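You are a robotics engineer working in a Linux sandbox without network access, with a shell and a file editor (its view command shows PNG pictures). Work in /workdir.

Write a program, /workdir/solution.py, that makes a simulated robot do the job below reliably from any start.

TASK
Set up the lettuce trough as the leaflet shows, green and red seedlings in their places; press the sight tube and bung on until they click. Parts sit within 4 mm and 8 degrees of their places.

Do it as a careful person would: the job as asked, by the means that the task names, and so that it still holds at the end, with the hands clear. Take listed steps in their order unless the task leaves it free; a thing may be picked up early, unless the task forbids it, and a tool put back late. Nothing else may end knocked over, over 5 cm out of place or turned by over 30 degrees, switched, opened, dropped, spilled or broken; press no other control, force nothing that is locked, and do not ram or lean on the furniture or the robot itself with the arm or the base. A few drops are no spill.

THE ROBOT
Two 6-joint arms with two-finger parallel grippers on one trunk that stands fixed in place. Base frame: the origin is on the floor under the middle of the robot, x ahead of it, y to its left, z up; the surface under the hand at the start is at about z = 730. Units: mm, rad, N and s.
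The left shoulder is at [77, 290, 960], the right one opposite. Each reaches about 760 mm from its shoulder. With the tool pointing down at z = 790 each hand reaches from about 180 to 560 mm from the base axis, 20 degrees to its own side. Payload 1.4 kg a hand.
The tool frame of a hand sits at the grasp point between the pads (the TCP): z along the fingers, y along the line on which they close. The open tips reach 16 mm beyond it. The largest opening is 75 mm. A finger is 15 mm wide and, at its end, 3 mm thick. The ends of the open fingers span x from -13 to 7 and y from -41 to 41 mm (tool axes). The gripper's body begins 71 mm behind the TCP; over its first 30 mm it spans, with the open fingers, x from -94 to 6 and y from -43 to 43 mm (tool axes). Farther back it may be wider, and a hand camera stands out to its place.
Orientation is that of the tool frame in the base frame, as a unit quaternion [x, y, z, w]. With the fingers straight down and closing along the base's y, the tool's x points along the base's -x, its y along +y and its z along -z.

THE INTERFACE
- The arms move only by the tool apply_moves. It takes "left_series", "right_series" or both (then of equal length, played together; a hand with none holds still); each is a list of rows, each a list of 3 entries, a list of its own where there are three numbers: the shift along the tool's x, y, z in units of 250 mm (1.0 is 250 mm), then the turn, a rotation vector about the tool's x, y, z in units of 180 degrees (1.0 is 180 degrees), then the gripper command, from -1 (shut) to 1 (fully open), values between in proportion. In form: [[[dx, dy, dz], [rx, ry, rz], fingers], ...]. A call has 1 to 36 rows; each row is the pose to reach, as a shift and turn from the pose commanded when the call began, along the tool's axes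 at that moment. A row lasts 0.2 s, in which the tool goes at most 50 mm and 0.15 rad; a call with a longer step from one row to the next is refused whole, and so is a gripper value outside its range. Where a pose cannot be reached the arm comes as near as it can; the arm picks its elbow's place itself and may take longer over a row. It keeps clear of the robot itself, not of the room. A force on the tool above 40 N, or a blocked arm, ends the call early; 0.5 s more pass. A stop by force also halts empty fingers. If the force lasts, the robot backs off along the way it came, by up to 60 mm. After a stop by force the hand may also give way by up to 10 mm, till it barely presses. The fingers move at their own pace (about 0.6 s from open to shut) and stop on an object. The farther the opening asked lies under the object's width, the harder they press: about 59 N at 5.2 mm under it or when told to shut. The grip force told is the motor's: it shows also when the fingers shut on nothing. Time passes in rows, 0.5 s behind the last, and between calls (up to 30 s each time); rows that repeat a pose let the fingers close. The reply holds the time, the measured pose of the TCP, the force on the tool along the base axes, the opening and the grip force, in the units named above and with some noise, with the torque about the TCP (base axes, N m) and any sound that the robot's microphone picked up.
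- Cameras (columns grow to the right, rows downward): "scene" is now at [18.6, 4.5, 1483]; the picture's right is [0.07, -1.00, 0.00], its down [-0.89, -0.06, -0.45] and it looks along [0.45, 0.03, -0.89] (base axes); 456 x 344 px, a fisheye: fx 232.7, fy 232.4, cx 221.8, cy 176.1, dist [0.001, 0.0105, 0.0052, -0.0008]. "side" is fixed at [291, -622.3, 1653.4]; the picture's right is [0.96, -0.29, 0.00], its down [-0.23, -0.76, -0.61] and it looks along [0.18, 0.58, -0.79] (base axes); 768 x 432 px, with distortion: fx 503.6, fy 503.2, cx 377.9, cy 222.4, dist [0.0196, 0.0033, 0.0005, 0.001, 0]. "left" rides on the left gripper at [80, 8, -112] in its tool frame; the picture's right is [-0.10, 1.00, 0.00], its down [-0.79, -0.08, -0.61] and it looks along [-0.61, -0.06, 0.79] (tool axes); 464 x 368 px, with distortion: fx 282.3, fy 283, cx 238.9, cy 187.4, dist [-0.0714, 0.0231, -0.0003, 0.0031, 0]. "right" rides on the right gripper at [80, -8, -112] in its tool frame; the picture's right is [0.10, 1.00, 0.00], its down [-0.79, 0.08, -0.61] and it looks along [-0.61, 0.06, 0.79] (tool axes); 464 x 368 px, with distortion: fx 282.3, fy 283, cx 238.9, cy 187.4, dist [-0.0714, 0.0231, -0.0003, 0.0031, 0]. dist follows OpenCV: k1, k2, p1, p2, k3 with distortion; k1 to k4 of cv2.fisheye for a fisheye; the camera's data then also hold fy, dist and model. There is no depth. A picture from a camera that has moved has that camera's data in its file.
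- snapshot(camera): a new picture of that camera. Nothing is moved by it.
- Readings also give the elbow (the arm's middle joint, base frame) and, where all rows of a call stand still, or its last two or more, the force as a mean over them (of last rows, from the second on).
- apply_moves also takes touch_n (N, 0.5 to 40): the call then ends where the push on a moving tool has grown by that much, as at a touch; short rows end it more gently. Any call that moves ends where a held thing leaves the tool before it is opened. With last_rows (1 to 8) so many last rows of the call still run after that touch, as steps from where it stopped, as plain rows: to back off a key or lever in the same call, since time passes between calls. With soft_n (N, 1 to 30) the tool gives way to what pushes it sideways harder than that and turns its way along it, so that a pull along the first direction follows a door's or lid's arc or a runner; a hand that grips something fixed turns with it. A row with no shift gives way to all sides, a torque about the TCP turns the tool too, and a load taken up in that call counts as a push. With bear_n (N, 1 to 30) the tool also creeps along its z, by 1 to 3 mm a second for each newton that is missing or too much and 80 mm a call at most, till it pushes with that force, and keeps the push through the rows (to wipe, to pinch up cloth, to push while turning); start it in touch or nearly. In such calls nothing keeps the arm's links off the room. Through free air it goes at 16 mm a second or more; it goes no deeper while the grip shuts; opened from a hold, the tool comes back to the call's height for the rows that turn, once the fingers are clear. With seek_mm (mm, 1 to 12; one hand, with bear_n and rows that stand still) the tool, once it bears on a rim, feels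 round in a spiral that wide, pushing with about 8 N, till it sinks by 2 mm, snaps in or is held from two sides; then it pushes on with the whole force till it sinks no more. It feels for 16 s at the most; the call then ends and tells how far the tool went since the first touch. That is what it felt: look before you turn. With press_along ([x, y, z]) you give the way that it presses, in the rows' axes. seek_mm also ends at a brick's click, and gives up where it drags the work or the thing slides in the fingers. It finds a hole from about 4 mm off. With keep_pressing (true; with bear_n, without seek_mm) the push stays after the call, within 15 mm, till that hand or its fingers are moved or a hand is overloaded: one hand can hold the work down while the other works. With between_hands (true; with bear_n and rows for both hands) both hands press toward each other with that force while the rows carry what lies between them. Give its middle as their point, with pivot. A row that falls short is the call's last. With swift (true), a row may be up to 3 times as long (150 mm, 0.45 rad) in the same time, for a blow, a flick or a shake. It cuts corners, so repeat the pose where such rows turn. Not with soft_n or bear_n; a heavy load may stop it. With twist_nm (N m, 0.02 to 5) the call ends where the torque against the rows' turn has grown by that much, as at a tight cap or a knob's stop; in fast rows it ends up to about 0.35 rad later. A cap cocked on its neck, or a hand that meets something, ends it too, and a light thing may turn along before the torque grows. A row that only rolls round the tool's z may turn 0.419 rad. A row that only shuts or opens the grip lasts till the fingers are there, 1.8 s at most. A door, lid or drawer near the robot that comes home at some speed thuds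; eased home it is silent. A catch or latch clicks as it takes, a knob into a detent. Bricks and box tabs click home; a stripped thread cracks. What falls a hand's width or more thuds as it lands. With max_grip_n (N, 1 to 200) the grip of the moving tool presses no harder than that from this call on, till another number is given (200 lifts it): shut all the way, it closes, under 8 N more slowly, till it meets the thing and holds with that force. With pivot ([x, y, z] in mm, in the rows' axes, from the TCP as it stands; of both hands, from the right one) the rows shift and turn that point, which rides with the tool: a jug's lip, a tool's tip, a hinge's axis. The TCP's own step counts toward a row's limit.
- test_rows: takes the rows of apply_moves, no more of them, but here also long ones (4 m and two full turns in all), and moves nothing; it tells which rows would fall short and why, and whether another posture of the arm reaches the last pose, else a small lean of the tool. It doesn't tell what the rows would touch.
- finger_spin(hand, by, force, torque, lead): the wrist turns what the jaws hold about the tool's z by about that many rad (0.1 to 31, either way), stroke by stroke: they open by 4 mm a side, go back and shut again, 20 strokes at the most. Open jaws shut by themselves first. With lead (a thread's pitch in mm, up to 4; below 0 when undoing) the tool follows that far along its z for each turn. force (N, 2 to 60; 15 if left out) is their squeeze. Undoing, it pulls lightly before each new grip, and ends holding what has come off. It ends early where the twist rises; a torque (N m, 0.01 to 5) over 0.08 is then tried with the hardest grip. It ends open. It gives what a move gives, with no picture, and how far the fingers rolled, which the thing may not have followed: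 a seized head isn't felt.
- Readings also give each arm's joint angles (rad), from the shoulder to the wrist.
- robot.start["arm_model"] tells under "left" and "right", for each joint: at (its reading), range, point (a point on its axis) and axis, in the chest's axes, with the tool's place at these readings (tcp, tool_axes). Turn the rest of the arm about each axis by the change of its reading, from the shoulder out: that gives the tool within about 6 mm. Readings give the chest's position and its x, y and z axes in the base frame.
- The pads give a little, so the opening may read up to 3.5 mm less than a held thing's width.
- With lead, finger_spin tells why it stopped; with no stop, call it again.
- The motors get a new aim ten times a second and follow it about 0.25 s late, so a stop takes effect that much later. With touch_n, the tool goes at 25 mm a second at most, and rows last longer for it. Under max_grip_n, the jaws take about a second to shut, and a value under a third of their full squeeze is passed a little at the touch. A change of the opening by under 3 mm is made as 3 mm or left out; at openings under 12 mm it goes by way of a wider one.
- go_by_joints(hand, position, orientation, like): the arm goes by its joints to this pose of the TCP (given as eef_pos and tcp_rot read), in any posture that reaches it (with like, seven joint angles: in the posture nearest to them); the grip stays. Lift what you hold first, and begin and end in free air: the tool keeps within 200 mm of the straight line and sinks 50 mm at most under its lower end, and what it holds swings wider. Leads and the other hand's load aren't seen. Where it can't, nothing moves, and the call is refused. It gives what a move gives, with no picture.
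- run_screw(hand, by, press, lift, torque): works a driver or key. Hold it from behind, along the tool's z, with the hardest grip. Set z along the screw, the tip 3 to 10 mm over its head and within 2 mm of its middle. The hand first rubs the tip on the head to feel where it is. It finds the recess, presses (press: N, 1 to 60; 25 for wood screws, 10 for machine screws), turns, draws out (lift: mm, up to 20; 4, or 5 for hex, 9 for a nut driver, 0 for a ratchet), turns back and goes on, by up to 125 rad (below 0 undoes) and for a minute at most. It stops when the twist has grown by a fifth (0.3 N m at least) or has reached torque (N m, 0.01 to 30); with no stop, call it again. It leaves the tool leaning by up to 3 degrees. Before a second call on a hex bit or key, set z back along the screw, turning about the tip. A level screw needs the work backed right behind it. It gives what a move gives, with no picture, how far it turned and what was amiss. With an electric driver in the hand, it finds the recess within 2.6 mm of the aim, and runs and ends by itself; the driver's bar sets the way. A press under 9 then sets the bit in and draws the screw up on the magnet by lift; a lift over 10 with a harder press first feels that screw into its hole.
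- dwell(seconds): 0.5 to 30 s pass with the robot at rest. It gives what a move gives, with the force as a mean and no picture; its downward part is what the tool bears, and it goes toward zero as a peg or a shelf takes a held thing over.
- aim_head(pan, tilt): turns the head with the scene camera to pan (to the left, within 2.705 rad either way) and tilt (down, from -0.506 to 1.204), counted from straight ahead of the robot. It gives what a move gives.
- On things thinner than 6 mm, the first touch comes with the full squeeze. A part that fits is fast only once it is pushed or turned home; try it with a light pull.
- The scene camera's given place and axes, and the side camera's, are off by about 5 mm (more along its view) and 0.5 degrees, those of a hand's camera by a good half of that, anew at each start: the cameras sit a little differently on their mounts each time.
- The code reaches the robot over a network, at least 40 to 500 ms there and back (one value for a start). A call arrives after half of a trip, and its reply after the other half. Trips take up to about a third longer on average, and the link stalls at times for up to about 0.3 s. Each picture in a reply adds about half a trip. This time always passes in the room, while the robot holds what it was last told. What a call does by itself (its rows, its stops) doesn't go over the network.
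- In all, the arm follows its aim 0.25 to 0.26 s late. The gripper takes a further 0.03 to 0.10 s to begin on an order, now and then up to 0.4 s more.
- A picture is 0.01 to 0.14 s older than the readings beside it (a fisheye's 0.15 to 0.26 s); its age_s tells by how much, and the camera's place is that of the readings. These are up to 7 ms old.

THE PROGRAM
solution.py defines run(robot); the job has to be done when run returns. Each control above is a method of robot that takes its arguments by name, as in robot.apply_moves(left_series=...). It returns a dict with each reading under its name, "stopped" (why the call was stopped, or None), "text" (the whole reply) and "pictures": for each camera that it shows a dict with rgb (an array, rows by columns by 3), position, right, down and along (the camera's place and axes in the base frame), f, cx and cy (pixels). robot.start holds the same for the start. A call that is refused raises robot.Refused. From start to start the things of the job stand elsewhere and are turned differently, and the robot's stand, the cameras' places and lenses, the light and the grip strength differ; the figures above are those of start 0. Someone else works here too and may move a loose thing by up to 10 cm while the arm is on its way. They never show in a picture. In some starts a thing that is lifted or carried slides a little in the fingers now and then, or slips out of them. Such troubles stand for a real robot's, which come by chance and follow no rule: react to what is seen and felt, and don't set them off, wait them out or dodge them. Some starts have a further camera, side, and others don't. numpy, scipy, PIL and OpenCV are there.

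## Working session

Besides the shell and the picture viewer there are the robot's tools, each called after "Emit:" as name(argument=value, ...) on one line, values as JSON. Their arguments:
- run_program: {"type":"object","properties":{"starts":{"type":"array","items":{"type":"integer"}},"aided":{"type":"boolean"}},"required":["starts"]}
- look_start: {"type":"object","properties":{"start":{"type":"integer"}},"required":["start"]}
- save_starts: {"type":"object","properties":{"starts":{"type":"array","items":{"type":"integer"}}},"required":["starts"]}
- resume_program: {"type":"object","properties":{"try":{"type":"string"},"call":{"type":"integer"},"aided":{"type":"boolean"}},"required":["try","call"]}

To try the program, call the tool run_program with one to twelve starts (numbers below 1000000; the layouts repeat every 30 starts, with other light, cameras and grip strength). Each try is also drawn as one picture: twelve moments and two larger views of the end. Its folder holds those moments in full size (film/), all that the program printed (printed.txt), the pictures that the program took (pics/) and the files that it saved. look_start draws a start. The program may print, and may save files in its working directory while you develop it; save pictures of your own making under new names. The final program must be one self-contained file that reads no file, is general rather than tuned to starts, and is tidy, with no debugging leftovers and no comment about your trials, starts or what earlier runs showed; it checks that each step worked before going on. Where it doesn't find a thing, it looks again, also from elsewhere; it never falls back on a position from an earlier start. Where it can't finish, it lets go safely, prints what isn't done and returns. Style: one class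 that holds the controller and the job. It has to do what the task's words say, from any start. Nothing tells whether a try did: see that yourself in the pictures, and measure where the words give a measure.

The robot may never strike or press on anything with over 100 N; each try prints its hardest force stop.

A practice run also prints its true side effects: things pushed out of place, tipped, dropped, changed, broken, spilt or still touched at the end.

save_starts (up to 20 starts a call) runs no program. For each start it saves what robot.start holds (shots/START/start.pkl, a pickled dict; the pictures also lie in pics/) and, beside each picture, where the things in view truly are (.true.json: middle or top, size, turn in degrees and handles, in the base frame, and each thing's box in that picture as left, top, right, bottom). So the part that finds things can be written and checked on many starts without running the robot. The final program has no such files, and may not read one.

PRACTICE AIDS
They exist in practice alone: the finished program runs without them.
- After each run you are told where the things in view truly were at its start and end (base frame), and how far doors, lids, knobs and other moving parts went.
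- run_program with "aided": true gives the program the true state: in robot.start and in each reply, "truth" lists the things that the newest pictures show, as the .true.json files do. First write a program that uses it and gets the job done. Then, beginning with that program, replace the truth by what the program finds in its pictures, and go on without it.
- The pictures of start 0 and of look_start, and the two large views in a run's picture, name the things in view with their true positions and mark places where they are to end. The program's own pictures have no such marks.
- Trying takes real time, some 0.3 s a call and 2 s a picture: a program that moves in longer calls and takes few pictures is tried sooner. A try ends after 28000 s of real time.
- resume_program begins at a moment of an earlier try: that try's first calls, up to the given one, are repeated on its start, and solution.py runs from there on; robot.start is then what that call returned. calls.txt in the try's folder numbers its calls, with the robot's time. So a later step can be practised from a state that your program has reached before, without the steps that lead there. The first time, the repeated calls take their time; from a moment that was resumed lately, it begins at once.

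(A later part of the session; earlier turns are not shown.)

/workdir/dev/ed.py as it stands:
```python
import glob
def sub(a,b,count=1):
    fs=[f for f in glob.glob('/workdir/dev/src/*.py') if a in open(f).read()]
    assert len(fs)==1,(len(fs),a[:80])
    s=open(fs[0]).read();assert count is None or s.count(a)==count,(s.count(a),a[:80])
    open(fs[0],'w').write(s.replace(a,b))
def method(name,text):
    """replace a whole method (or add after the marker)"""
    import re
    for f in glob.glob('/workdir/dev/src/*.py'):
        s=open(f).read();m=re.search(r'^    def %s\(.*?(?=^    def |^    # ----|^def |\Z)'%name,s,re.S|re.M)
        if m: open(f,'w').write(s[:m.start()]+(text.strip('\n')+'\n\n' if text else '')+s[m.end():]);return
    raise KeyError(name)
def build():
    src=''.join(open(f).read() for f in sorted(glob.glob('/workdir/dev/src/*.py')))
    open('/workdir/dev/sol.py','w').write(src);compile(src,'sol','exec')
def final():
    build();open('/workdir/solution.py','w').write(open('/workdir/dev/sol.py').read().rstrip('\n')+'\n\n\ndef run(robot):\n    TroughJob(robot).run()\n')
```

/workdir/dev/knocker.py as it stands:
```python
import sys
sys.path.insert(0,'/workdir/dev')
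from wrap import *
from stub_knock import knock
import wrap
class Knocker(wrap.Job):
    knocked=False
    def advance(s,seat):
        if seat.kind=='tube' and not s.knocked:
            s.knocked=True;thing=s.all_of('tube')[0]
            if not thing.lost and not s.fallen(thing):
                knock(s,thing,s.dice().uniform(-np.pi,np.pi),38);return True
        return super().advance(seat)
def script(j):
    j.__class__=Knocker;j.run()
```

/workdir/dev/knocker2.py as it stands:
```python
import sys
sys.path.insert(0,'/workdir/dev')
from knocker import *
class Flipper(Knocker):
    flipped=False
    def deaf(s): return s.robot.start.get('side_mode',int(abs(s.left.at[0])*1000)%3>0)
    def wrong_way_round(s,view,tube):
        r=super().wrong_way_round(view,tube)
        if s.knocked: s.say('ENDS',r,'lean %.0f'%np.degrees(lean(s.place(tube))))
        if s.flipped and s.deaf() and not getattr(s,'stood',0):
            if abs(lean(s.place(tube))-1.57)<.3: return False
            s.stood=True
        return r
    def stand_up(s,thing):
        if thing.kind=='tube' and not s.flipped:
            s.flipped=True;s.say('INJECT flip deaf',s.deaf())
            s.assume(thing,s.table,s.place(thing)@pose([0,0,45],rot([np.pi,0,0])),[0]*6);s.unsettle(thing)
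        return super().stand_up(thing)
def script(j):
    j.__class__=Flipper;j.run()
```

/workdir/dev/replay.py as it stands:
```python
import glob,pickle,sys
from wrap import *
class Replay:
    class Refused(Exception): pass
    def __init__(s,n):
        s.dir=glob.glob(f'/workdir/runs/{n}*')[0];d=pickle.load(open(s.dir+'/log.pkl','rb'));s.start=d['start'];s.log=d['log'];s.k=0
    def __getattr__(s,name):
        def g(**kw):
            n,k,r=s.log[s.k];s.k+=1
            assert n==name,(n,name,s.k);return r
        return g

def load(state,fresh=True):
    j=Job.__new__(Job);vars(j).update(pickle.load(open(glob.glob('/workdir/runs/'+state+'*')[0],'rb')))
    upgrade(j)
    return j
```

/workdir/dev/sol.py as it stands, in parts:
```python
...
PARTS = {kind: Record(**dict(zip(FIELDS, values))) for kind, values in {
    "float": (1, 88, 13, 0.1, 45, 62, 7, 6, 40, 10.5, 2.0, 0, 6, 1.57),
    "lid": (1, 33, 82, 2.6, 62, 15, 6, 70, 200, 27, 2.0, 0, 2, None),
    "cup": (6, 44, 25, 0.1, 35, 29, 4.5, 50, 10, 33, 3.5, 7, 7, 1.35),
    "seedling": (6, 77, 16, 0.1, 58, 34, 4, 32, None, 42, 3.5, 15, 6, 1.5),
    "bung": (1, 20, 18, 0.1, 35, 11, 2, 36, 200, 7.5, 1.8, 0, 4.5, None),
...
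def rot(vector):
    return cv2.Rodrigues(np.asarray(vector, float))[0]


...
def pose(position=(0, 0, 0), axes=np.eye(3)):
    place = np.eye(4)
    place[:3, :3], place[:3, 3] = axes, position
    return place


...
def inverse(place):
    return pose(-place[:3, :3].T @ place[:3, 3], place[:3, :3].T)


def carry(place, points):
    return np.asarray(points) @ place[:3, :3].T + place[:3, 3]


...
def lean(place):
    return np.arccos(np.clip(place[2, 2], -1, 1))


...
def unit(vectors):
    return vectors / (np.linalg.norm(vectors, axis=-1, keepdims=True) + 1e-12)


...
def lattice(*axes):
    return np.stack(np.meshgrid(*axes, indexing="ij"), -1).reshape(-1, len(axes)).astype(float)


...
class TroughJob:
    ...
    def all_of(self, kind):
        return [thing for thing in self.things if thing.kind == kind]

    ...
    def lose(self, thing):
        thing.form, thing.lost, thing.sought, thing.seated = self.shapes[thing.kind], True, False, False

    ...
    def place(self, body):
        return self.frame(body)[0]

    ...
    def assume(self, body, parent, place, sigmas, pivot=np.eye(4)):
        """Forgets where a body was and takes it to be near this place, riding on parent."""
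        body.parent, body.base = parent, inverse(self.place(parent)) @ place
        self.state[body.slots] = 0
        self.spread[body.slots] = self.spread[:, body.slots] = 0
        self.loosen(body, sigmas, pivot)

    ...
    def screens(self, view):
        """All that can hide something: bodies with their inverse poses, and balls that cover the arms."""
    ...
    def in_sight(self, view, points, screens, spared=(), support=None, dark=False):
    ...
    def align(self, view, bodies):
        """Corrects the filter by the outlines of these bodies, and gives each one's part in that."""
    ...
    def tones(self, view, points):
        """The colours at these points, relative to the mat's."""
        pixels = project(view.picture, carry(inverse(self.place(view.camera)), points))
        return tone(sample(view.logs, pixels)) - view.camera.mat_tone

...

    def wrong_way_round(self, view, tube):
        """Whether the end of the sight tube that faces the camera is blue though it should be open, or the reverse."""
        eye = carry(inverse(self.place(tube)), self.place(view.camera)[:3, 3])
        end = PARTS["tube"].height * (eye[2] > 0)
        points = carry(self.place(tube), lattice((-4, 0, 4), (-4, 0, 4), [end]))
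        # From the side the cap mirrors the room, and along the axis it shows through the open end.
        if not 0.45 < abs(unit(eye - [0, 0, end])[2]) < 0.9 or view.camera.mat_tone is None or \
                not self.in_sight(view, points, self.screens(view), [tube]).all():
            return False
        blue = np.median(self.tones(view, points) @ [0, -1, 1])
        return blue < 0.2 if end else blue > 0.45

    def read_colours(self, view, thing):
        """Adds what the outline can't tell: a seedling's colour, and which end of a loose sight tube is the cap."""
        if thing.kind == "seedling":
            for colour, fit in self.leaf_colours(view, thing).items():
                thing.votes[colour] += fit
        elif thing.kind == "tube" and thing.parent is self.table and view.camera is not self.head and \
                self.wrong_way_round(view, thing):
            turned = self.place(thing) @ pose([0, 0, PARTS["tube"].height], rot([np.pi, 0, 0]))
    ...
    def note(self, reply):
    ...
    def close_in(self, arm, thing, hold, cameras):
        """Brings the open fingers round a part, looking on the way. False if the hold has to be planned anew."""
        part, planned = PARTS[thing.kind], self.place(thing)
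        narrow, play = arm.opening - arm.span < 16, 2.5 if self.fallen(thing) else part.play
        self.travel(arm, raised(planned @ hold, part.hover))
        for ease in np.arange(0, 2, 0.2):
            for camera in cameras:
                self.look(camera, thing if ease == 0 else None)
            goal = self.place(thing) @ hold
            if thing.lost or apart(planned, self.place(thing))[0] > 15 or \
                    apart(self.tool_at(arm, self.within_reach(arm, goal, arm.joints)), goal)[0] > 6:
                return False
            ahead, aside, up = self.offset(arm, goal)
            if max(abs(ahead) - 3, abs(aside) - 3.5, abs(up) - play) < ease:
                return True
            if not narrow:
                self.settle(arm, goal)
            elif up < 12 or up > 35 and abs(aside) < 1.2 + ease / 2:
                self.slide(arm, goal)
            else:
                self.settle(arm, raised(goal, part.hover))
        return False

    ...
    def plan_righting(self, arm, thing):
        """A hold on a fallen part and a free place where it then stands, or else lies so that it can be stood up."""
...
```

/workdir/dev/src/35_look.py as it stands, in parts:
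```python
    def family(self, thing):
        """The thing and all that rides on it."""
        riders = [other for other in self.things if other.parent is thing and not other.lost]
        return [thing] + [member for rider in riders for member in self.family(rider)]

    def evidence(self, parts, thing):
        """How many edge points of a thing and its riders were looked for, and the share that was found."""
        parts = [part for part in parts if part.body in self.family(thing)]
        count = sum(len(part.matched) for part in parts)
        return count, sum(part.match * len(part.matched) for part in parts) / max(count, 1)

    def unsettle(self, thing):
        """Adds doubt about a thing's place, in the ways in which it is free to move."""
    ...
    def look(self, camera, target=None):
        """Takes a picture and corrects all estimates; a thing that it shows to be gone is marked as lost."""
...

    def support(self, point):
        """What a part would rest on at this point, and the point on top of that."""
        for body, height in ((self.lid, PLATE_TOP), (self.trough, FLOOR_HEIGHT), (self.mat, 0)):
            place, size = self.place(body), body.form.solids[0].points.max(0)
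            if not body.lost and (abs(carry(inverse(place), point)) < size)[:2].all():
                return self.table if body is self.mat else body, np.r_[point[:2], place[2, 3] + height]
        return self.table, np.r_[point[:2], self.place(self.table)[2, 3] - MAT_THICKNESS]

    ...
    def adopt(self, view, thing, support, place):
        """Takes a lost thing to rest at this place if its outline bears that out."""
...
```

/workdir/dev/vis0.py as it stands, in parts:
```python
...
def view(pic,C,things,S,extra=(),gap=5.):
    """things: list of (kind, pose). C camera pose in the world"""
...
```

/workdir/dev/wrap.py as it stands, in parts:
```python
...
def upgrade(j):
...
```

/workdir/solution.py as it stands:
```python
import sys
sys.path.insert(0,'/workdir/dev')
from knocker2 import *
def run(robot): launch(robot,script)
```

```bash
cd /workdir/dev; python3 - <<'E'
from ed import *
sub('''    def support(self, point):''','''    def wrong_way_round(self, view, tube):
        """Whether the end of the sight tube that faces the camera is blue though it should be open, or the reverse."""
        eye = carry(inverse(self.place(tube)), self.place(view.camera)[:3, 3])
        end = PARTS["tube"].height * (eye[2] > 0)
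        points = carry(self.place(tube), lattice((-4, 0, 4), (-4, 0, 4), [end]))
        # From the side the cap mirrors the room, and along the axis it shows through the open end.
        if not 0.45 < abs(unit(eye - [0, 0, end])[2]) < 0.9 or view.camera.mat_tone is None or \\
                not self.in_sight(view, points, self.screens(view), [tube]).all():
            return False
        blue = np.median(self.tones(view, points) @ [0, -1, 1])
        return blue < 0.2 if end else blue > 0.45

    def check_ends(self, view, tube):
        """The sight tube has much the same outline either way round; its colours tell which end is the cap."""
        turned = self.place(tube) @ pose([0, 0, PARTS["tube"].height], rot([np.pi, 0, 0]))
        if self.wrong_way_round(view, tube) and not self.adopt(view, tube, tube.parent, turned):
            self.lose(tube)

    def support(self, point):''')
sub('''                self.look(camera, thing if ease == 0 else None)
''','''                view = self.look(camera, thing if ease == 0 else None)
                if thing.kind == "tube":
                    self.check_ends(view, thing)
''')
build()
E
cat > t_ends.py <<'E'
import glob,sys,re
from replay import *
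import knocker,knocker2
from multiprocessing import Pool
cv2.setNumThreads(1)
class One:
    def snapshot(s,camera): return s.r
class B(TroughJob):
    def head_shows(s,t): return True
    def refit(s,view,thing,needed):
        saved=s.state.copy(),s.spread.copy();s.unsettle(thing);P=s.align(view,s.family(thing));s.last=s.evidence(P,thing);s.state,s.spread=saved
        return super().refit(view,thing,needed)
def face(j,v,t):
    P=j.place(t);eye=carry(inverse(P),j.place(v.camera)[:3,3]);z=45*(eye[2]>0)
    pts=carry(P,lattice((-4,0,4),(-4,0,4),[z]))
    T=j.tones(v,pts);return 'end %d cos %.2f seen %d blue %.2f'%(z,abs(unit(eye-[0,0,z])[2]),j.in_sight(v,pts,j.screens(v),[t]).all(),np.median(T[:,2]-T[:,1]))
def one(d):
    out=[]
    L=pickle.load(open(d+'/log.pkl','rb'))['log']
    for k,st in enumerate(sorted(glob.glob(d+'/s15_*'))):
        j=B.__new__(B);vars(j).update(pickle.load(open(st,'rb')));upgrade(j)
        j.robot=One();t=j.all_of('tube')[0]
        if t.lost: continue
        if k==0: j.assume(t,j.table,j.place(t)@pose([0,0,45],rot([np.pi,0,0])),[0]*6);j.unsettle(t)
        first=True
        for i,(n,kw,r) in enumerate(L[j.calls:j.calls+8]):
            if n=='apply_moves':
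                j.note(r)
                if j.right.squeeze>5 or j.left.squeeze>5: break
            elif n=='snapshot' and kw['camera']!='scene':
                j.robot.r=r;v=j.look(getattr(j,kw['camera']).camera,t if first else None);first=False
                a='%s #%d lean %.0f ev %d %.2f lost %d %s'%(d[14:],j.calls+i+1,np.degrees(lean(j.place(t))),*j.evidence(v.parts,t),t.lost,face(j,v,t))
                w=j.wrong_way_round(v,t);j.check_ends(v,t)
                if w: a+=' FLIP -> lost %d lean %.0f ev %d %.2f'%(t.lost,np.degrees(lean(j.place(t))),*j.last)
                out.append(a)
                if w or t.lost: break
    return out
if __name__=='__main__':
    with Pool(2) as p:
        for r in p.map(one,sorted(glob.glob('/workdir/runs/%s_start*'%sys.argv[1]))): print(*r,sep='\n')
E
python3 t_ends.py 072
```

```text
072_start16 #299 lean 88 ev 50 0.62 lost 0 end 45 cos 0.90 seen 1 blue -0.01 FLIP -> lost 0 lean 91 ev 42 0.70
072_start16 #307 lean 90 ev 44 0.62 lost 0 end 0 cos 0.87 seen 1 blue -0.01
072_start16 #309 lean 90 ev 26 0.22 lost 1 end 0 cos 0.98 seen 1 blue 0.04
072_start16 #315 lean 90 ev 44 0.62 lost 0 end 0 cos 0.87 seen 1 blue -0.01
072_start16 #317 lean 90 ev 34 0.32 lost 1 end 0 cos 0.98 seen 1 blue 0.05
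072_start16 #323 lean 91 ev 44 0.60 lost 0 end 0 cos 0.87 seen 1 blue -0.01
072_start16 #325 lean 91 ev 28 0.33 lost 0 end 0 cos 0.98 seen 1 blue 0.05
072_start16 #345 lean 90 ev 39 0.95 lost 0 end 45 cos 0.10 seen 1 blue 0.67
072_start16 #347 lean 90 ev 50 0.94 lost 0 end 45 cos 0.12 seen 1 blue 0.68
072_start16 #358 lean 0 ev 49 0.93 lost 0 end 45 cos 0.65 seen 1 blue 0.73
072_start16 #360 lean 0 ev 56 0.95 lost 0 end 45 cos 0.48 seen 1 blue 0.43
072_start22 #291 lean 88 ev 45 0.93 lost 0 end 45 cos 0.00 seen 1 blue 0.41
072_start22 #293 lean 88 ev 49 0.82 lost 0 end 45 cos 0.08 seen 1 blue 0.62
072_start22 #303 lean 90 ev 48 0.54 lost 0 end 45 cos 0.51 seen 1 blue -0.05 FLIP -> lost 0 lean 91 ev 48 0.95
072_start22 #316 lean 89 ev 38 0.92 lost 0 end 45 cos 0.10 seen 1 blue 0.63
072_start22 #318 lean 89 ev 48 0.87 lost 0 end 45 cos 0.11 seen 1 blue 0.65
072_start22 #329 lean 0 ev 49 0.42 lost 1 end 45 cos 0.70 seen 1 blue -0.02 FLIP -> lost 0 lean 180 ev 49 0.92
072_start27 #290 lean 88 ev 45 0.87 lost 0 end 45 cos 0.10 seen 1 blue 0.63
072_start27 #292 lean 88 ev 51 0.96 lost 0 end 45 cos 0.20 seen 1 blue 0.71
072_start27 #294 lean 88 ev 51 0.90 lost 0 end 45 cos 0.22 seen 1 blue 0.71
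072_start27 #296 lean 88 ev 50 0.92 lost 0 end 45 cos 0.22 seen 1 blue 0.70
072_start27 #306 lean 89 ev 39 0.85 lost 0 end 45 cos 0.07 seen 1 blue 0.51
072_start27 #308 lean 88 ev 50 0.92 lost 0 end 45 cos 0.11 seen 1 blue 0.70
072_start27 #318 lean 0 ev 49 0.41 lost 1 end 45 cos 0.71 seen 1 blue -0.01 FLIP -> lost 0 lean 180 ev 49 0.87
072_start35 #298 lean 87 ev 46 0.87 lost 0 end 45 cos 0.00 seen 1 blue 0.49
072_start35 #300 lean 87 ev 52 0.85 lost 0 end 45 cos 0.11 seen 1 blue 0.74
072_start35 #310 lean 88 ev 47 0.55 lost 0 end 45 cos 0.54 seen 1 blue -0.06 FLIP -> lost 0 lean 91 ev 46 0.96
072_start35 #323 lean 89 ev 39 0.93 lost 0 end 45 cos 0.10 seen 1 blue 0.57
072_start35 #325 lean 88 ev 50 0.74 lost 0 end 45 cos 0.11 seen 1 blue 0.67
072_start35 #336 lean 0 ev 50 0.41 lost 1 end 45 cos 0.70 seen 1 blue -0.00 FLIP -> lost 0 lean 179 ev 50 0.90
072_start5 #283 lean 88 ev 46 0.94 lost 0 end 45 cos 0.09 seen 1 blue 0.56
072_start5 #285 lean 88 ev 50 0.94 lost 0 end 45 cos 0.18 seen 1 blue 0.62
072_start5 #295 lean 90 ev 39 0.83 lost 0 end 45 cos 0.05 seen 1 blue 0.47
072_start5 #297 lean 89 ev 50 0.67 lost 0 end 45 cos 0.08 seen 1 blue 0.55
072_start5 #299 lean 89 ev 50 0.71 lost 0 end 45 cos 0.08 seen 1 blue 0.57
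072_start5 #301 lean 89 ev 50 0.75 lost 0 end 45 cos 0.08 seen 1 blue 0.70
072_start5 #312 lean 89 ev 39 0.87 lost 0 end 45 cos 0.10 seen 1 blue 0.56
072_start5 #314 lean 88 ev 50 0.80 lost 0 end 45 cos 0.11 seen 1 blue 0.55
072_start5 #325 lean 0 ev 49 0.33 lost 1 end 45 cos 0.70 seen 1 blue -0.04 FLIP -> lost 0 lean 179 ev 49 0.87
072_start7 #289 lean 88 ev 51 0.59 lost 0 end 45 cos 0.88 seen 1 blue -0.03 FLIP -> lost 0 lean 91 ev 43 0.72
072_start7 #305 lean 0 ev 49 0.47 lost 0 end 45 cos 0.68 seen 1 blue -0.04 FLIP -> lost 0 lean 180 ev 49 0.87
072_start7 #404 lean 0 ev 51 0.45 lost 0 end 45 cos 0.63 seen 1 blue -0.04 FLIP -> lost 0 lean 180 ev 51 0.88
```

```bash
cd /workdir/dev; cat > t_inv.py <<'E'
from t_ends import *
import time
for st in ('072_start22/s15_327','072_start27/s15_316','072_start35/s15_334','072_start5/s15_323','072_start7/s15_302'):
    j=load(st);j.robot=Record(n=0,truth=None);t=j.all_of('tube')[0]
    j.assume(t,j.table,j.place(t)@pose([0,0,45],rot([np.pi,0,0])),[0]*6)
    r=j.plan_righting(j.right,t)
    if r:
        j.assume(t,j.table,r[2],[0]*6);j.plan_righting(j.right,t)
E
python3 t_inv.py
```

```text
#0 t702 RIGHT tube [ 459.7 -283.6  783.6] head -178 span 25 pick [ 452.3 -283.9  761.3] yaw 2 tilt 48 put [ 450.4 -301.6  758.4] yaw -118 tilt -42 lean 90 head 62 took 7.2
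#0 t702 RIGHT tube [ 440.1 -321.4  751. ] head 62 span 25 pick [ 456.  -291.   759.5] yaw 62 tilt -32 put [ 451.3 -284.1  773. ] yaw 2 tilt 58 lean 0 head 2 took 0.0
#0 t677 RIGHT tube [ 464.6 -286.5  783.4] head -178 span 25 pick [ 457.2 -286.8  761.1] yaw 2 tilt 48 put [ 455.4 -304.6  758.3] yaw -118 tilt -42 lean 90 head 62 took 7.3
#0 t677 RIGHT tube [ 444.9 -324.3  750.8] head 62 span 25 pick [ 461.  -294.   759.3] yaw 62 tilt -32 put [ 456.4 -287.1  772.8] yaw 2 tilt 58 lean 0 head 2 took 0.0
#0 t870 RIGHT tube [ 456.  -285.1  783.4] head -178 span 25 pick [ 448.6 -285.4  761.1] yaw 2 tilt 48 put [ 446.3 -302.9  758.3] yaw -118 tilt -42 lean 90 head 62 took 7.6
#0 t870 RIGHT tube [ 435.9 -322.7  750.8] head 62 span 25 pick [ 446.9 -301.7  759.3] yaw -118 tilt -32 put [ 456.4 -303.9  759.3] yaw -88 tilt -32 lean 90 head 92 took 3.6
#0 t678 RIGHT tube [ 459.7 -286.1  783.2] head -178 span 25 pick [ 452.2 -286.3  760.9] yaw 2 tilt 48 put [ 450.2 -304.   757.9] yaw -118 tilt -42 lean 90 head 62 took 7.8
#0 t678 RIGHT tube [ 439.7 -323.7  750.5] head 62 span 25 pick [ 450.9 -302.8  759. ] yaw -118 tilt -32 put [ 460.4 -305.   759. ] yaw -88 tilt -32 lean 90 head 92 took 3.5
#0 t695 RIGHT tube [ 472.1 -286.6  786.2] head -118 span 25 pick [ 468.6 -293.1  763.9] yaw 62 tilt 48 put [ 463.  -304.5  760.8] yaw -118 tilt -42 lean 90 head 62 took 7.7
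#0 t695 RIGHT tube [ 452.5 -324.1  753.3] head 62 span 25 pick [ 463.7 -303.2  761.8] yaw -118 tilt -32 put [ 473.2 -305.5  761.8] yaw -88 tilt -32 lean 90 head 92 took 3.6
```

```bash
cd /workdir; cat solution.py
```

```text
import sys
sys.path.insert(0,'/workdir/dev')
from knocker2 import *
def run(robot): launch(robot,script)
```

Emit:
run_program(starts=[5,35,7,22,27,16], aided=true)

```text
start 5: the program ran to its end; ended at 675 s after 333 calls; force stops 0; side effects: none; picture: runs/073_start5/film.png
truly, at the start (base frame, mm): lettuce trough middle [477.0, 31.0, 773.0], turned -89.0 degrees; level float middle [637.0, -202.0, 783.0], turned -89.0 degrees; trough lid middle [651.0, 33.0, 755.0], turned -89.0 degrees; net cup middle [451.0, 266.0, 761.0], turned -89.0 degrees; green lettuce seedling middle [458.0, -279.0, 777.0], turned -89.0 degrees; net cup middle [450.0, 341.0, 761.0], turned -89.0 degrees; red lettuce seedling middle [457.0, -204.0, 777.0], turned -39.0 degrees; net cup middle [449.0, 416.0, 761.0], turned -89.0 degrees; green lettuce seedling middle [538.0, -278.0, 777.0], turned 11.0 degrees; net cup middle [531.0, 267.0, 761.0], turned -89.0 degrees; red lettuce seedling middle [458.0, -354.0, 777.0], turned 61.0 degrees; net cup middle [530.0, 342.0, 761.0], turned -89.0 degrees; green lettuce seedling middle [538.0, -353.0, 777.0], turned 111.0 degrees; net cup middle [529.0, 417.0, 761.0], turned -89.0 degrees; red lettuce seedling middle [537.0, -203.0, 777.0], turned 161.0 degrees; sight tube middle [638.0, -277.0, 762.0], turned -89.0 degrees
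truly, at the end (base frame, mm): lettuce trough middle [477.0, 31.0, 773.0], turned -89.0 degrees; level float middle [508.0, -87.0, 787.0], turned -74.0 degrees; trough lid middle [476.0, 30.0, 816.0], turned -89.0 degrees; net cup middle [521.0, -17.0, 798.0], turned -142.0 degrees; green lettuce seedling middle [520.0, 61.0, 818.0], turned -55.0 degrees; net cup middle [519.0, 60.0, 798.0], turned -135.0 degrees; red lettuce seedling middle [518.0, 140.0, 818.0], turned -9.0 degrees; net cup middle [433.0, -17.0, 798.0], turned -149.0 degrees; green lettuce seedling middle [432.0, 139.0, 818.0], turned 58.0 degrees; net cup middle [519.0, 139.0, 798.0], turned -116.0 degrees; red lettuce seedling middle [431.0, 62.0, 818.0], turned 114.0 degrees; net cup middle [431.0, 61.0, 798.0], turned -139.0 degrees; green lettuce seedling middle [433.0, -16.0, 818.0], turned 153.0 degrees; net cup middle [431.0, 139.0, 798.0], turned -129.0 degrees; red lettuce seedling middle [522.0, -16.0, 818.0], turned -179.0 degrees; sight tube middle [507.0, -87.0, 834.0], turned -69.0 degrees
SUM lid 1.4/0 float1 0.5/0 cup6 2.0/0 red3 2.8/0 green3 2.8/0 tube1 1.2/0
 real 660 sim 675 calls 333

start 35: the program ran to its end; ended at 817 s after 345 calls; force stops 0; side effects: none; picture: runs/073_start35/film.png
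truly, at the start (base frame, mm): lettuce trough middle [477.0, 31.0, 773.0], turned -89.0 degrees; level float middle [637.0, -202.0, 783.0], turned -89.0 degrees; trough lid middle [651.0, 33.0, 755.0], turned -89.0 degrees; net cup middle [451.0, 266.0, 761.0], turned -89.0 degrees; green lettuce seedling middle [458.0, -279.0, 777.0], turned -89.0 degrees; net cup middle [450.0, 341.0, 761.0], turned -89.0 degrees; red lettuce seedling middle [457.0, -204.0, 777.0], turned -39.0 degrees; net cup middle [449.0, 416.0, 761.0], turned -89.0 degrees; green lettuce seedling middle [538.0, -278.0, 777.0], turned 11.0 degrees; net cup middle [531.0, 267.0, 761.0], turned -89.0 degrees; red lettuce seedling middle [458.0, -354.0, 777.0], turned 61.0 degrees; net cup middle [530.0, 342.0, 761.0], turned -89.0 degrees; green lettuce seedling middle [538.0, -353.0, 777.0], turned 111.0 degrees; net cup middle [529.0, 417.0, 761.0], turned -89.0 degrees; red lettuce seedling middle [537.0, -203.0, 777.0], turned 161.0 degrees; sight tube middle [638.0, -277.0, 762.0], turned -89.0 degrees
truly, at the end (base frame, mm): lettuce trough middle [477.0, 31.0, 773.0], turned -89.0 degrees; level float middle [508.0, -86.0, 787.0], turned -74.0 degrees; trough lid middle [477.0, 30.0, 816.0], turned -89.0 degrees; net cup middle [523.0, -18.0, 798.0], turned -142.0 degrees; green lettuce seedling middle [522.0, 61.0, 818.0], turned -58.0 degrees; net cup middle [521.0, 61.0, 798.0], turned -146.0 degrees; red lettuce seedling middle [520.0, 138.0, 818.0], turned -7.0 degrees; net cup middle [433.0, -18.0, 798.0], turned -146.0 degrees; green lettuce seedling middle [434.0, 139.0, 818.0], turned 61.0 degrees; net cup middle [520.0, 139.0, 798.0], turned -68.0 degrees; red lettuce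 seedling middle [434.0, 60.0, 818.0], turned 112.0 degrees; net cup middle [433.0, 60.0, 798.0], turned -140.0 degrees; green lettuce seedling middle [434.0, -18.0, 818.0], turned 154.0 degrees; net cup middle [432.0, 139.0, 798.0], turned -144.0 degrees; red lettuce seedling middle [523.0, -17.0, 818.0], turned -180.0 degrees; sight tube middle [508.0, -87.0, 834.0], turned -169.0 degrees
SUM lid 1.0/0 float1 1.8/0 cup6 2.0/0 red3 1.7/0 green3 3.4/0 tube1 1.2/0
 real 761 sim 816 calls 345

start 7: the program ran to its end; ended at 741 s after 326 calls; force stops 0; side effects: none; picture: runs/073_start7/film.png
truly, at the start (base frame, mm): lettuce trough middle [488.0, 30.0, 773.0], turned -90.0 degrees; level float middle [645.0, -205.0, 783.0], turned -90.0 degrees; trough lid middle [662.0, 30.0, 755.0], turned -90.0 degrees; net cup middle [465.0, 265.0, 761.0], turned -90.0 degrees; green lettuce seedling middle [465.0, -280.0, 777.0], turned -90.0 degrees; net cup middle [465.0, 340.0, 761.0], turned -90.0 degrees; red lettuce seedling middle [465.0, -205.0, 777.0], turned -40.0 degrees; net cup middle [465.0, 415.0, 761.0], turned -90.0 degrees; green lettuce seedling middle [545.0, -280.0, 777.0], turned 10.0 degrees; net cup middle [545.0, 265.0, 761.0], turned -90.0 degrees; red lettuce seedling middle [465.0, -355.0, 777.0], turned 60.0 degrees; net cup middle [545.0, 340.0, 761.0], turned -90.0 degrees; green lettuce seedling middle [545.0, -355.0, 777.0], turned 110.0 degrees; net cup middle [545.0, 415.0, 761.0], turned -90.0 degrees; red lettuce seedling middle [545.0, -205.0, 777.0], turned 160.0 degrees; sight tube middle [645.0, -280.0, 762.0], turned -90.0 degrees
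truly, at the end (base frame, mm): lettuce trough middle [488.0, 30.0, 773.0], turned -90.0 degrees; level float middle [519.0, -88.0, 787.0], turned -75.0 degrees; trough lid middle [487.0, 31.0, 816.0], turned -90.0 degrees; net cup middle [531.0, -16.0, 798.0], turned -142.0 degrees; green lettuce seedling middle [532.0, 62.0, 818.0], turned -57.0 degrees; net cup middle [532.0, 62.0, 798.0], turned -145.0 degrees; red lettuce seedling middle [532.0, 137.0, 818.0], turned -11.0 degrees; net cup middle [442.0, -18.0, 798.0], turned -144.0 degrees; green lettuce seedling middle [444.0, 140.0, 818.0], turned 56.0 degrees; net cup middle [531.0, 139.0, 798.0], turned -117.0 degrees; red lettuce seedling middle [445.0, 62.0, 818.0], turned 109.0 degrees; net cup middle [444.0, 62.0, 798.0], turned -137.0 degrees; green lettuce seedling middle [443.0, -17.0, 818.0], turned 152.0 degrees; net cup middle [443.0, 139.0, 798.0], turned -124.0 degrees; red lettuce seedling middle [533.0, -16.0, 818.0], turned 179.0 degrees; sight tube middle [517.0, -87.0, 834.0], turned 100.0 degrees
SUM lid 1.4/0 float1 2.2/0 cup6 1.4/0 red3 2.2/0 green3 1.4/0 tube1 0.0/0
 real 695 sim 740 calls 326

start 22: the program ran to its end; ended at 894 s after 412 calls; force stops 0; side effects: none; picture: runs/073_start22/film.png
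truly, at the start (base frame, mm): lettuce trough middle [476.0, 34.0, 773.0], turned -89.0 degrees; level float middle [637.0, -198.0, 783.0], turned -89.0 degrees; trough lid middle [650.0, 38.0, 755.0], turned -89.0 degrees; net cup middle [448.0, 269.0, 761.0], turned -89.0 degrees; green lettuce seedling middle [459.0, -276.0, 777.0], turned -89.0 degrees; net cup middle [446.0, 344.0, 761.0], turned -89.0 degrees; red lettuce seedling middle [457.0, -201.0, 777.0], turned -39.0 degrees; net cup middle [445.0, 419.0, 761.0], turned -89.0 degrees; green lettuce seedling middle [539.0, -275.0, 777.0], turned 11.0 degrees; net cup middle [528.0, 270.0, 761.0], turned -89.0 degrees; red lettuce seedling middle [461.0, -351.0, 777.0], turned 61.0 degrees; net cup middle [526.0, 345.0, 761.0], turned -89.0 degrees; green lettuce seedling middle [541.0, -350.0, 777.0], turned 111.0 degrees; net cup middle [525.0, 420.0, 761.0], turned -89.0 degrees; red lettuce seedling middle [537.0, -200.0, 777.0], turned 161.0 degrees; sight tube middle [639.0, -273.0, 762.0], turned -89.0 degrees
truly, at the end (base frame, mm): lettuce trough middle [475.0, 34.0, 773.0], turned -89.0 degrees; level float middle [507.0, -83.0, 787.0], turned -74.0 degrees; trough lid middle [474.0, 34.0, 816.0], turned -89.0 degrees; net cup middle [520.0, -12.0, 798.0], turned -63.0 degrees; green lettuce seedling middle [518.0, 64.0, 818.0], turned -55.0 degrees; net cup middle [518.0, 65.0, 798.0], turned -135.0 degrees; red lettuce seedling middle [516.0, 142.0, 818.0], turned -9.0 degrees; net cup middle [431.0, -15.0, 798.0], turned -147.0 degrees; green lettuce seedling middle [429.0, 143.0, 818.0], turned 57.0 degrees; net cup middle [517.0, 144.0, 798.0], turned -68.0 degrees; red lettuce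 seedling middle [432.0, 64.0, 818.0], turned 112.0 degrees; net cup middle [430.0, 64.0, 798.0], turned -139.0 degrees; green lettuce seedling middle [432.0, -13.0, 818.0], turned 149.0 degrees; net cup middle [428.0, 142.0, 798.0], turned -127.0 degrees; red lettuce seedling middle [520.0, -12.0, 818.0], turned -179.0 degrees; sight tube middle [506.0, -83.0, 834.0], turned -138.0 degrees
SUM lid 1.0/0 float1 1.1/0 cup6 1.7/0 red3 2.6/0 green3 2.1/0 tube1 0.5/0
 real 844 sim 894 calls 412

start 27: the program ran to its end; ended at 856 s after 381 calls; force stops 0; side effects: none; picture: runs/073_start27/film.png
truly, at the start (base frame, mm): lettuce trough middle [488.0, 30.0, 773.0], turned -90.0 degrees; level float middle [645.0, -205.0, 783.0], turned -90.0 degrees; trough lid middle [662.0, 30.0, 755.0], turned -90.0 degrees; net cup middle [465.0, 265.0, 761.0], turned -90.0 degrees; green lettuce seedling middle [465.0, -280.0, 777.0], turned -90.0 degrees; net cup middle [465.0, 340.0, 761.0], turned -90.0 degrees; red lettuce seedling middle [465.0, -205.0, 777.0], turned -40.0 degrees; net cup middle [465.0, 415.0, 761.0], turned -90.0 degrees; green lettuce seedling middle [545.0, -280.0, 777.0], turned 10.0 degrees; net cup middle [545.0, 265.0, 761.0], turned -90.0 degrees; red lettuce seedling middle [465.0, -355.0, 777.0], turned 60.0 degrees; net cup middle [545.0, 340.0, 761.0], turned -90.0 degrees; green lettuce seedling middle [545.0, -355.0, 777.0], turned 110.0 degrees; net cup middle [545.0, 415.0, 761.0], turned -90.0 degrees; red lettuce seedling middle [545.0, -205.0, 777.0], turned 160.0 degrees; sight tube middle [645.0, -280.0, 762.0], turned -90.0 degrees
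truly, at the end (base frame, mm): lettuce trough middle [488.0, 30.0, 773.0], turned -90.0 degrees; level float middle [518.0, -88.0, 787.0], turned -75.0 degrees; trough lid middle [487.0, 31.0, 816.0], turned -90.0 degrees; net cup middle [531.0, -17.0, 798.0], turned -141.0 degrees; green lettuce seedling middle [531.0, 60.0, 818.0], turned -61.0 degrees; net cup middle [532.0, 60.0, 798.0], turned -134.0 degrees; red lettuce seedling middle [530.0, 139.0, 818.0], turned -10.0 degrees; net cup middle [442.0, -16.0, 798.0], turned -145.0 degrees; green lettuce seedling middle [443.0, 140.0, 818.0], turned 56.0 degrees; net cup middle [531.0, 138.0, 798.0], turned -142.0 degrees; red lettuce seedling middle [444.0, 61.0, 818.0], turned 110.0 degrees; net cup middle [442.0, 61.0, 798.0], turned -136.0 degrees; green lettuce seedling middle [444.0, -15.0, 818.0], turned 153.0 degrees; net cup middle [443.0, 139.0, 798.0], turned -126.0 degrees; red lettuce seedling middle [532.0, -16.0, 818.0], turned 179.0 degrees; sight tube middle [516.0, -87.0, 834.0], turned -171.0 degrees
SUM lid 1.4/0 float1 1.4/0 cup6 1.4/0 red3 1.4/0 green3 2.2/0 tube1 1.0/0
 real 839 sim 855 calls 381

start 16: the program ran to its end; ended at 1061 s after 422 calls; force stops 0; side effects: none; picture: runs/073_start16/film.png
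truly, at the start (base frame, mm): lettuce trough middle [488.0, 30.0, 773.0], turned -90.0 degrees; level float middle [645.0, -205.0, 783.0], turned -90.0 degrees; trough lid middle [662.0, 30.0, 755.0], turned -90.0 degrees; net cup middle [465.0, 265.0, 761.0], turned -90.0 degrees; green lettuce seedling middle [465.0, -280.0, 777.0], turned -90.0 degrees; net cup middle [465.0, 340.0, 761.0], turned -90.0 degrees; red lettuce seedling middle [465.0, -205.0, 777.0], turned -40.0 degrees; net cup middle [465.0, 415.0, 761.0], turned -90.0 degrees; green lettuce seedling middle [545.0, -280.0, 777.0], turned 10.0 degrees; net cup middle [545.0, 265.0, 761.0], turned -90.0 degrees; red lettuce seedling middle [465.0, -355.0, 777.0], turned 60.0 degrees; net cup middle [545.0, 340.0, 761.0], turned -90.0 degrees; green lettuce seedling middle [545.0, -355.0, 777.0], turned 110.0 degrees; net cup middle [545.0, 415.0, 761.0], turned -90.0 degrees; red lettuce seedling middle [545.0, -205.0, 777.0], turned 160.0 degrees; sight tube middle [645.0, -280.0, 762.0], turned -90.0 degrees
truly, at the end (base frame, mm): lettuce trough middle [488.0, 30.0, 773.0], turned -90.0 degrees; level float middle [517.0, -88.0, 787.0], turned -99.0 degrees; trough lid middle [487.0, 30.0, 816.0], turned -90.0 degrees; net cup middle [532.0, -18.0, 798.0], turned -141.0 degrees; green lettuce seedling middle [530.0, 58.0, 818.0], turned -56.0 degrees; net cup middle [531.0, 58.0, 798.0], turned -147.0 degrees; red lettuce seedling middle [531.0, 136.0, 818.0], turned -11.0 degrees; net cup middle [444.0, -16.0, 798.0], turned -145.0 degrees; green lettuce seedling middle [444.0, 138.0, 818.0], turned 56.0 degrees; net cup middle [531.0, 138.0, 798.0], turned -116.0 degrees; red lettuce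 seedling middle [445.0, 61.0, 818.0], turned 111.0 degrees; net cup middle [444.0, 61.0, 798.0], turned -138.0 degrees; green lettuce seedling middle [442.0, -17.0, 818.0], turned 151.0 degrees; net cup middle [444.0, 139.0, 798.0], turned -125.0 degrees; red lettuce seedling middle [531.0, -17.0, 818.0], turned 179.0 degrees; sight tube middle [517.0, -88.0, 834.0], turned -47.0 degrees
SUM lid 1.0/0 float1 0.0/0 cup6 2.2/0 red3 2.2/0 green3 2.2/0 tube1 0.0/0
 real 942 sim 1060 calls 422
```

```bash
cd /workdir; for d in runs/073_start*; do echo "== $d"; sed -n '/INJECT knock/,$p' $d/trace.txt | grep -E "INJECT|ENDS True|RIGHT|LOST|END 15|adopt" | cut -c1-170 | tail -16; done; cd dev; python3 -c "from ed import *;final()"; cd ..; cp solution.py dev/bak/solution_v6.py; cp -r dev/src dev/bak/src_073; awk 'length>120' solution.py | wc -l; wc -l solution.py
```

```text
== runs/073_start16
#337 t826 INJECT knock tube 153
#341 t842 adopt tube [ 658.9 -273.1  750.6] lean 90 head -17 True ev 27 0.78 votes 0.00 0.00 TRUE tilt 90 err [ 7.3  5.2 -0.6]
#341 t842 INJECT flip deaf True
#341 t842 RIGHT tube [ 701.8 -286.6  750.2] head 163 span 25 pick [ 667.5 -275.8  757.6] yaw -17 tilt 44 put [ 463.  -292.1  774.3] yaw -118 tilt -46 lean 0 head 62 took 
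#343 t848 ENDS True lean 88
#360 t886 ==== END 15 FAILED
#363 t896 look right jump [ 0.9  0.6 -0. ] 0.3 tube48:0.43 LOST tube 
#363 t896 ENDS True lean 0
#363 t896 adopt tube [ 473.8 -281.2  782.7] lean 180 head -120 True ev 48 0.83 votes 0.00 0.00 TRUE tilt 180 err [ 7.8  3.9 -1.8]
#363 t896 ==== END 15 FAILED
#363 t896 RIGHT tube [ 473.8 -281.2  782.7] head -120 span 25 pick [ 470.2 -287.6  760.4] yaw 60 tilt 48 put [ 467.  -306.4  758. ] yaw -88 tilt -42 lean 90 head 92 took 
#376 t938 ==== END 15 FAILED
#376 t938 RIGHT tube [ 467.7 -328.7  750.6] head 92 span 25 pick [ 466.6 -294.4  759.1] yaw 92 tilt -32 put [ 457.8 -286.5  772.5] yaw 2 tilt 58 lean 0 head 2 took 0.0
#400 t1013 ==== END 15 FAILED
#420 t1053 ==== END 15 OK
== runs/073_start22
#324 t676 RIGHT tube [ 495.6 -259.4  750.9] head -147 span 25 pick [ 469.7 -275.9  760.8] yaw 33 tilt 10 put [ 460.2 -293.8  760.7] yaw -87 tilt 10 lean 90 head 93 took 4
#326 t686 ENDS True lean 90
#328 t690 ENDS True lean 86
#330 t692 ENDS True lean 86
#338 t711 ==== END 15 FAILED
#338 t711 RIGHT tube [ 461.6 -324.5  750.8] head 93 span 25 pick [ 460.  -290.2  759.3] yaw 93 tilt -32 put [ 451.6 -282.4  772.7] yaw 3 tilt 58 lean 0 head 3 took 0.0
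#352 t745 ==== END 15 FAILED
#354 t751 look right jump [ 0.3  0.3 -0.4] 0.3 tube49:0.41 LOST tube 
#354 t751 ENDS True lean 0
#354 t751 adopt tube [ 460.9 -281.8  783. ] lean 180 head -178 True ev 49 0.92 votes 0.00 0.00 TRUE tilt 180 err [ 7.1  4.2 -1.5]
#364 t783 ==== END 15 FAILED
#364 t783 RIGHT tube [ 461.  -281.8  782.9] head -178 span 25 pick [ 453.8 -282.1  760.6] yaw 2 tilt 48 put [ 450.8 -300.   758.2] yaw -117 tilt -42 lean 90 head 63 took 
#377 t821 ==== END 15 FAILED
#377 t821 RIGHT tube [ 440.5 -319.7  750.8] head 63 span 25 pick [ 456.3 -289.3  759.3] yaw 63 tilt -32 put [ 451.6 -282.4  772.8] yaw 3 tilt 58 lean 0 head 3 took 0.0
#390 t855 ==== END 15 FAILED
#410 t887 ==== END 15 OK
== runs/073_start27
#280 t598 RIGHT tube [ 597.8 -253.   750.8] head -20 span 45 pick [ 618.3 -262.3  760.6] yaw -110 tilt -10 put [ 457.6 -301.3  761.3] yaw -28 tilt -10 lean 90 head 62 too
#293 t630 ==== END 15 FAILED
#293 t630 RIGHT tube [ 445.7 -320.4  751.4] head 62 span 25 pick [ 461.6 -290.   759.9] yaw 62 tilt -32 put [ 457.1 -283.   773.5] yaw 2 tilt 58 lean 0 head 2 took 0.0
#305 t658 ==== END 15 FAILED
#307 t665 look right jump [ 0.6 -0.1 -0. ] 0.3 tube49:0.37 LOST tube 
#307 t665 ENDS True lean 0
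#307 t665 adopt tube [ 467.9 -282.5  784.6] lean 179 head -177 True ev 49 0.83 votes 0.00 0.00 TRUE tilt 180 err [6.2 7.5 0.1]
#307 t665 ==== END 15 FAILED
#307 t665 RIGHT tube [ 467.9 -282.5  784.6] head -177 span 25 pick [ 460.8 -283.   762.3] yaw 3 tilt 48 put [ 456.  -300.9  758.8] yaw -118 tilt -43 lean 90 head 62 took 
#326 t721 ==== END 15 FAILED
#330 t740 adopt tube [ 569.5 -325.2  750.7] lean 90 head -168 True ev 28 0.93 votes 0.00 0.00 TRUE tilt 90 err [ 7.4  8.2 -0.2]
#330 t740 RIGHT tube [ 569.5 -325.2  750.7] head -168 span 25 pick [ 541.1 -331.2  760.9] yaw 12 tilt -0 put [ 459.2 -294.7  761.4] yaw -118 tilt 0 lean 90 head 62 took 3
#345 t774 ==== END 15 FAILED
#345 t774 RIGHT tube [ 445.8 -320.5  751.4] head 62 span 25 pick [ 461.7 -290.1  759.9] yaw 62 tilt -32 put [ 457.  -283.2  773.5] yaw 2 tilt 58 lean 0 head 2 took 0.0
#358 t807 ==== END 15 FAILED
#379 t849 ==== END 15 OK
== runs/073_start35
#305 t712 INJECT knock tube 180
#309 t729 adopt tube [ 589.  -257.3  751.1] lean 89 head -16 True ev 25 0.88 votes 0.00 0.00 TRUE tilt 90 err [2.6 4.4 0.5]
#309 t729 INJECT flip deaf True
#309 t729 RIGHT tube [ 632.2 -269.9  751.9] head 164 span 25 pick [ 597.7 -259.8  758.6] yaw -16 tilt 44 put [ 452.3 -291.7  774.5] yaw -118 tilt -47 lean 0 head 62 took 
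#322 t767 ==== END 15 FAILED
#343 t809 ==== END 15 OK
== runs/073_start5
#305 t613 INJECT knock tube 149
#309 t629 adopt tube [ 641.1 -258.   737.1] lean 0 head -0 True ev 32 0.97 votes 0.00 0.00 TRUE tilt 0 err [ 8.1  4.  -2.4]
#331 t668 ==== END 15 OK
== runs/073_start7
#284 t637 INJECT knock tube -148
#288 t652 adopt tube [ 651.9 -292.7  752.2] lean 90 head -116 True ev 29 0.97 votes 0.00 0.00 TRUE tilt 90 err [15.   5.1  1.2]
#288 t652 INJECT flip deaf False
#288 t652 RIGHT tube [ 632.1 -333.1  752.2] head 64 span 25 pick [ 641.8 -313.3  759.4] yaw 64 tilt 44 put [ 463.8 -303.8  760.1] yaw 62 tilt 44 lean 90 head 62 took 3.6
#290 t661 ENDS True lean 90
#290 t661 adopt tube [ 652.6 -291.   751.5] lean 91 head -116 True ev 52 0.94 votes 0.00 0.00 TRUE tilt 90 err [15.8  6.7  0.2]
#290 t661 ==== END 15 FAILED
#290 t661 RIGHT tube [ 652.6 -291.   751.5] head -116 span 25 pick [ 636.9 -323.4  758.3] yaw 64 tilt 44 put [ 469.9 -292.3  776.5] yaw -118 tilt -47 lean 0 head 62 took 
#303 t693 ==== END 15 FAILED
#324 t734 ==== END 15 OK
0
1618 solution.py
```

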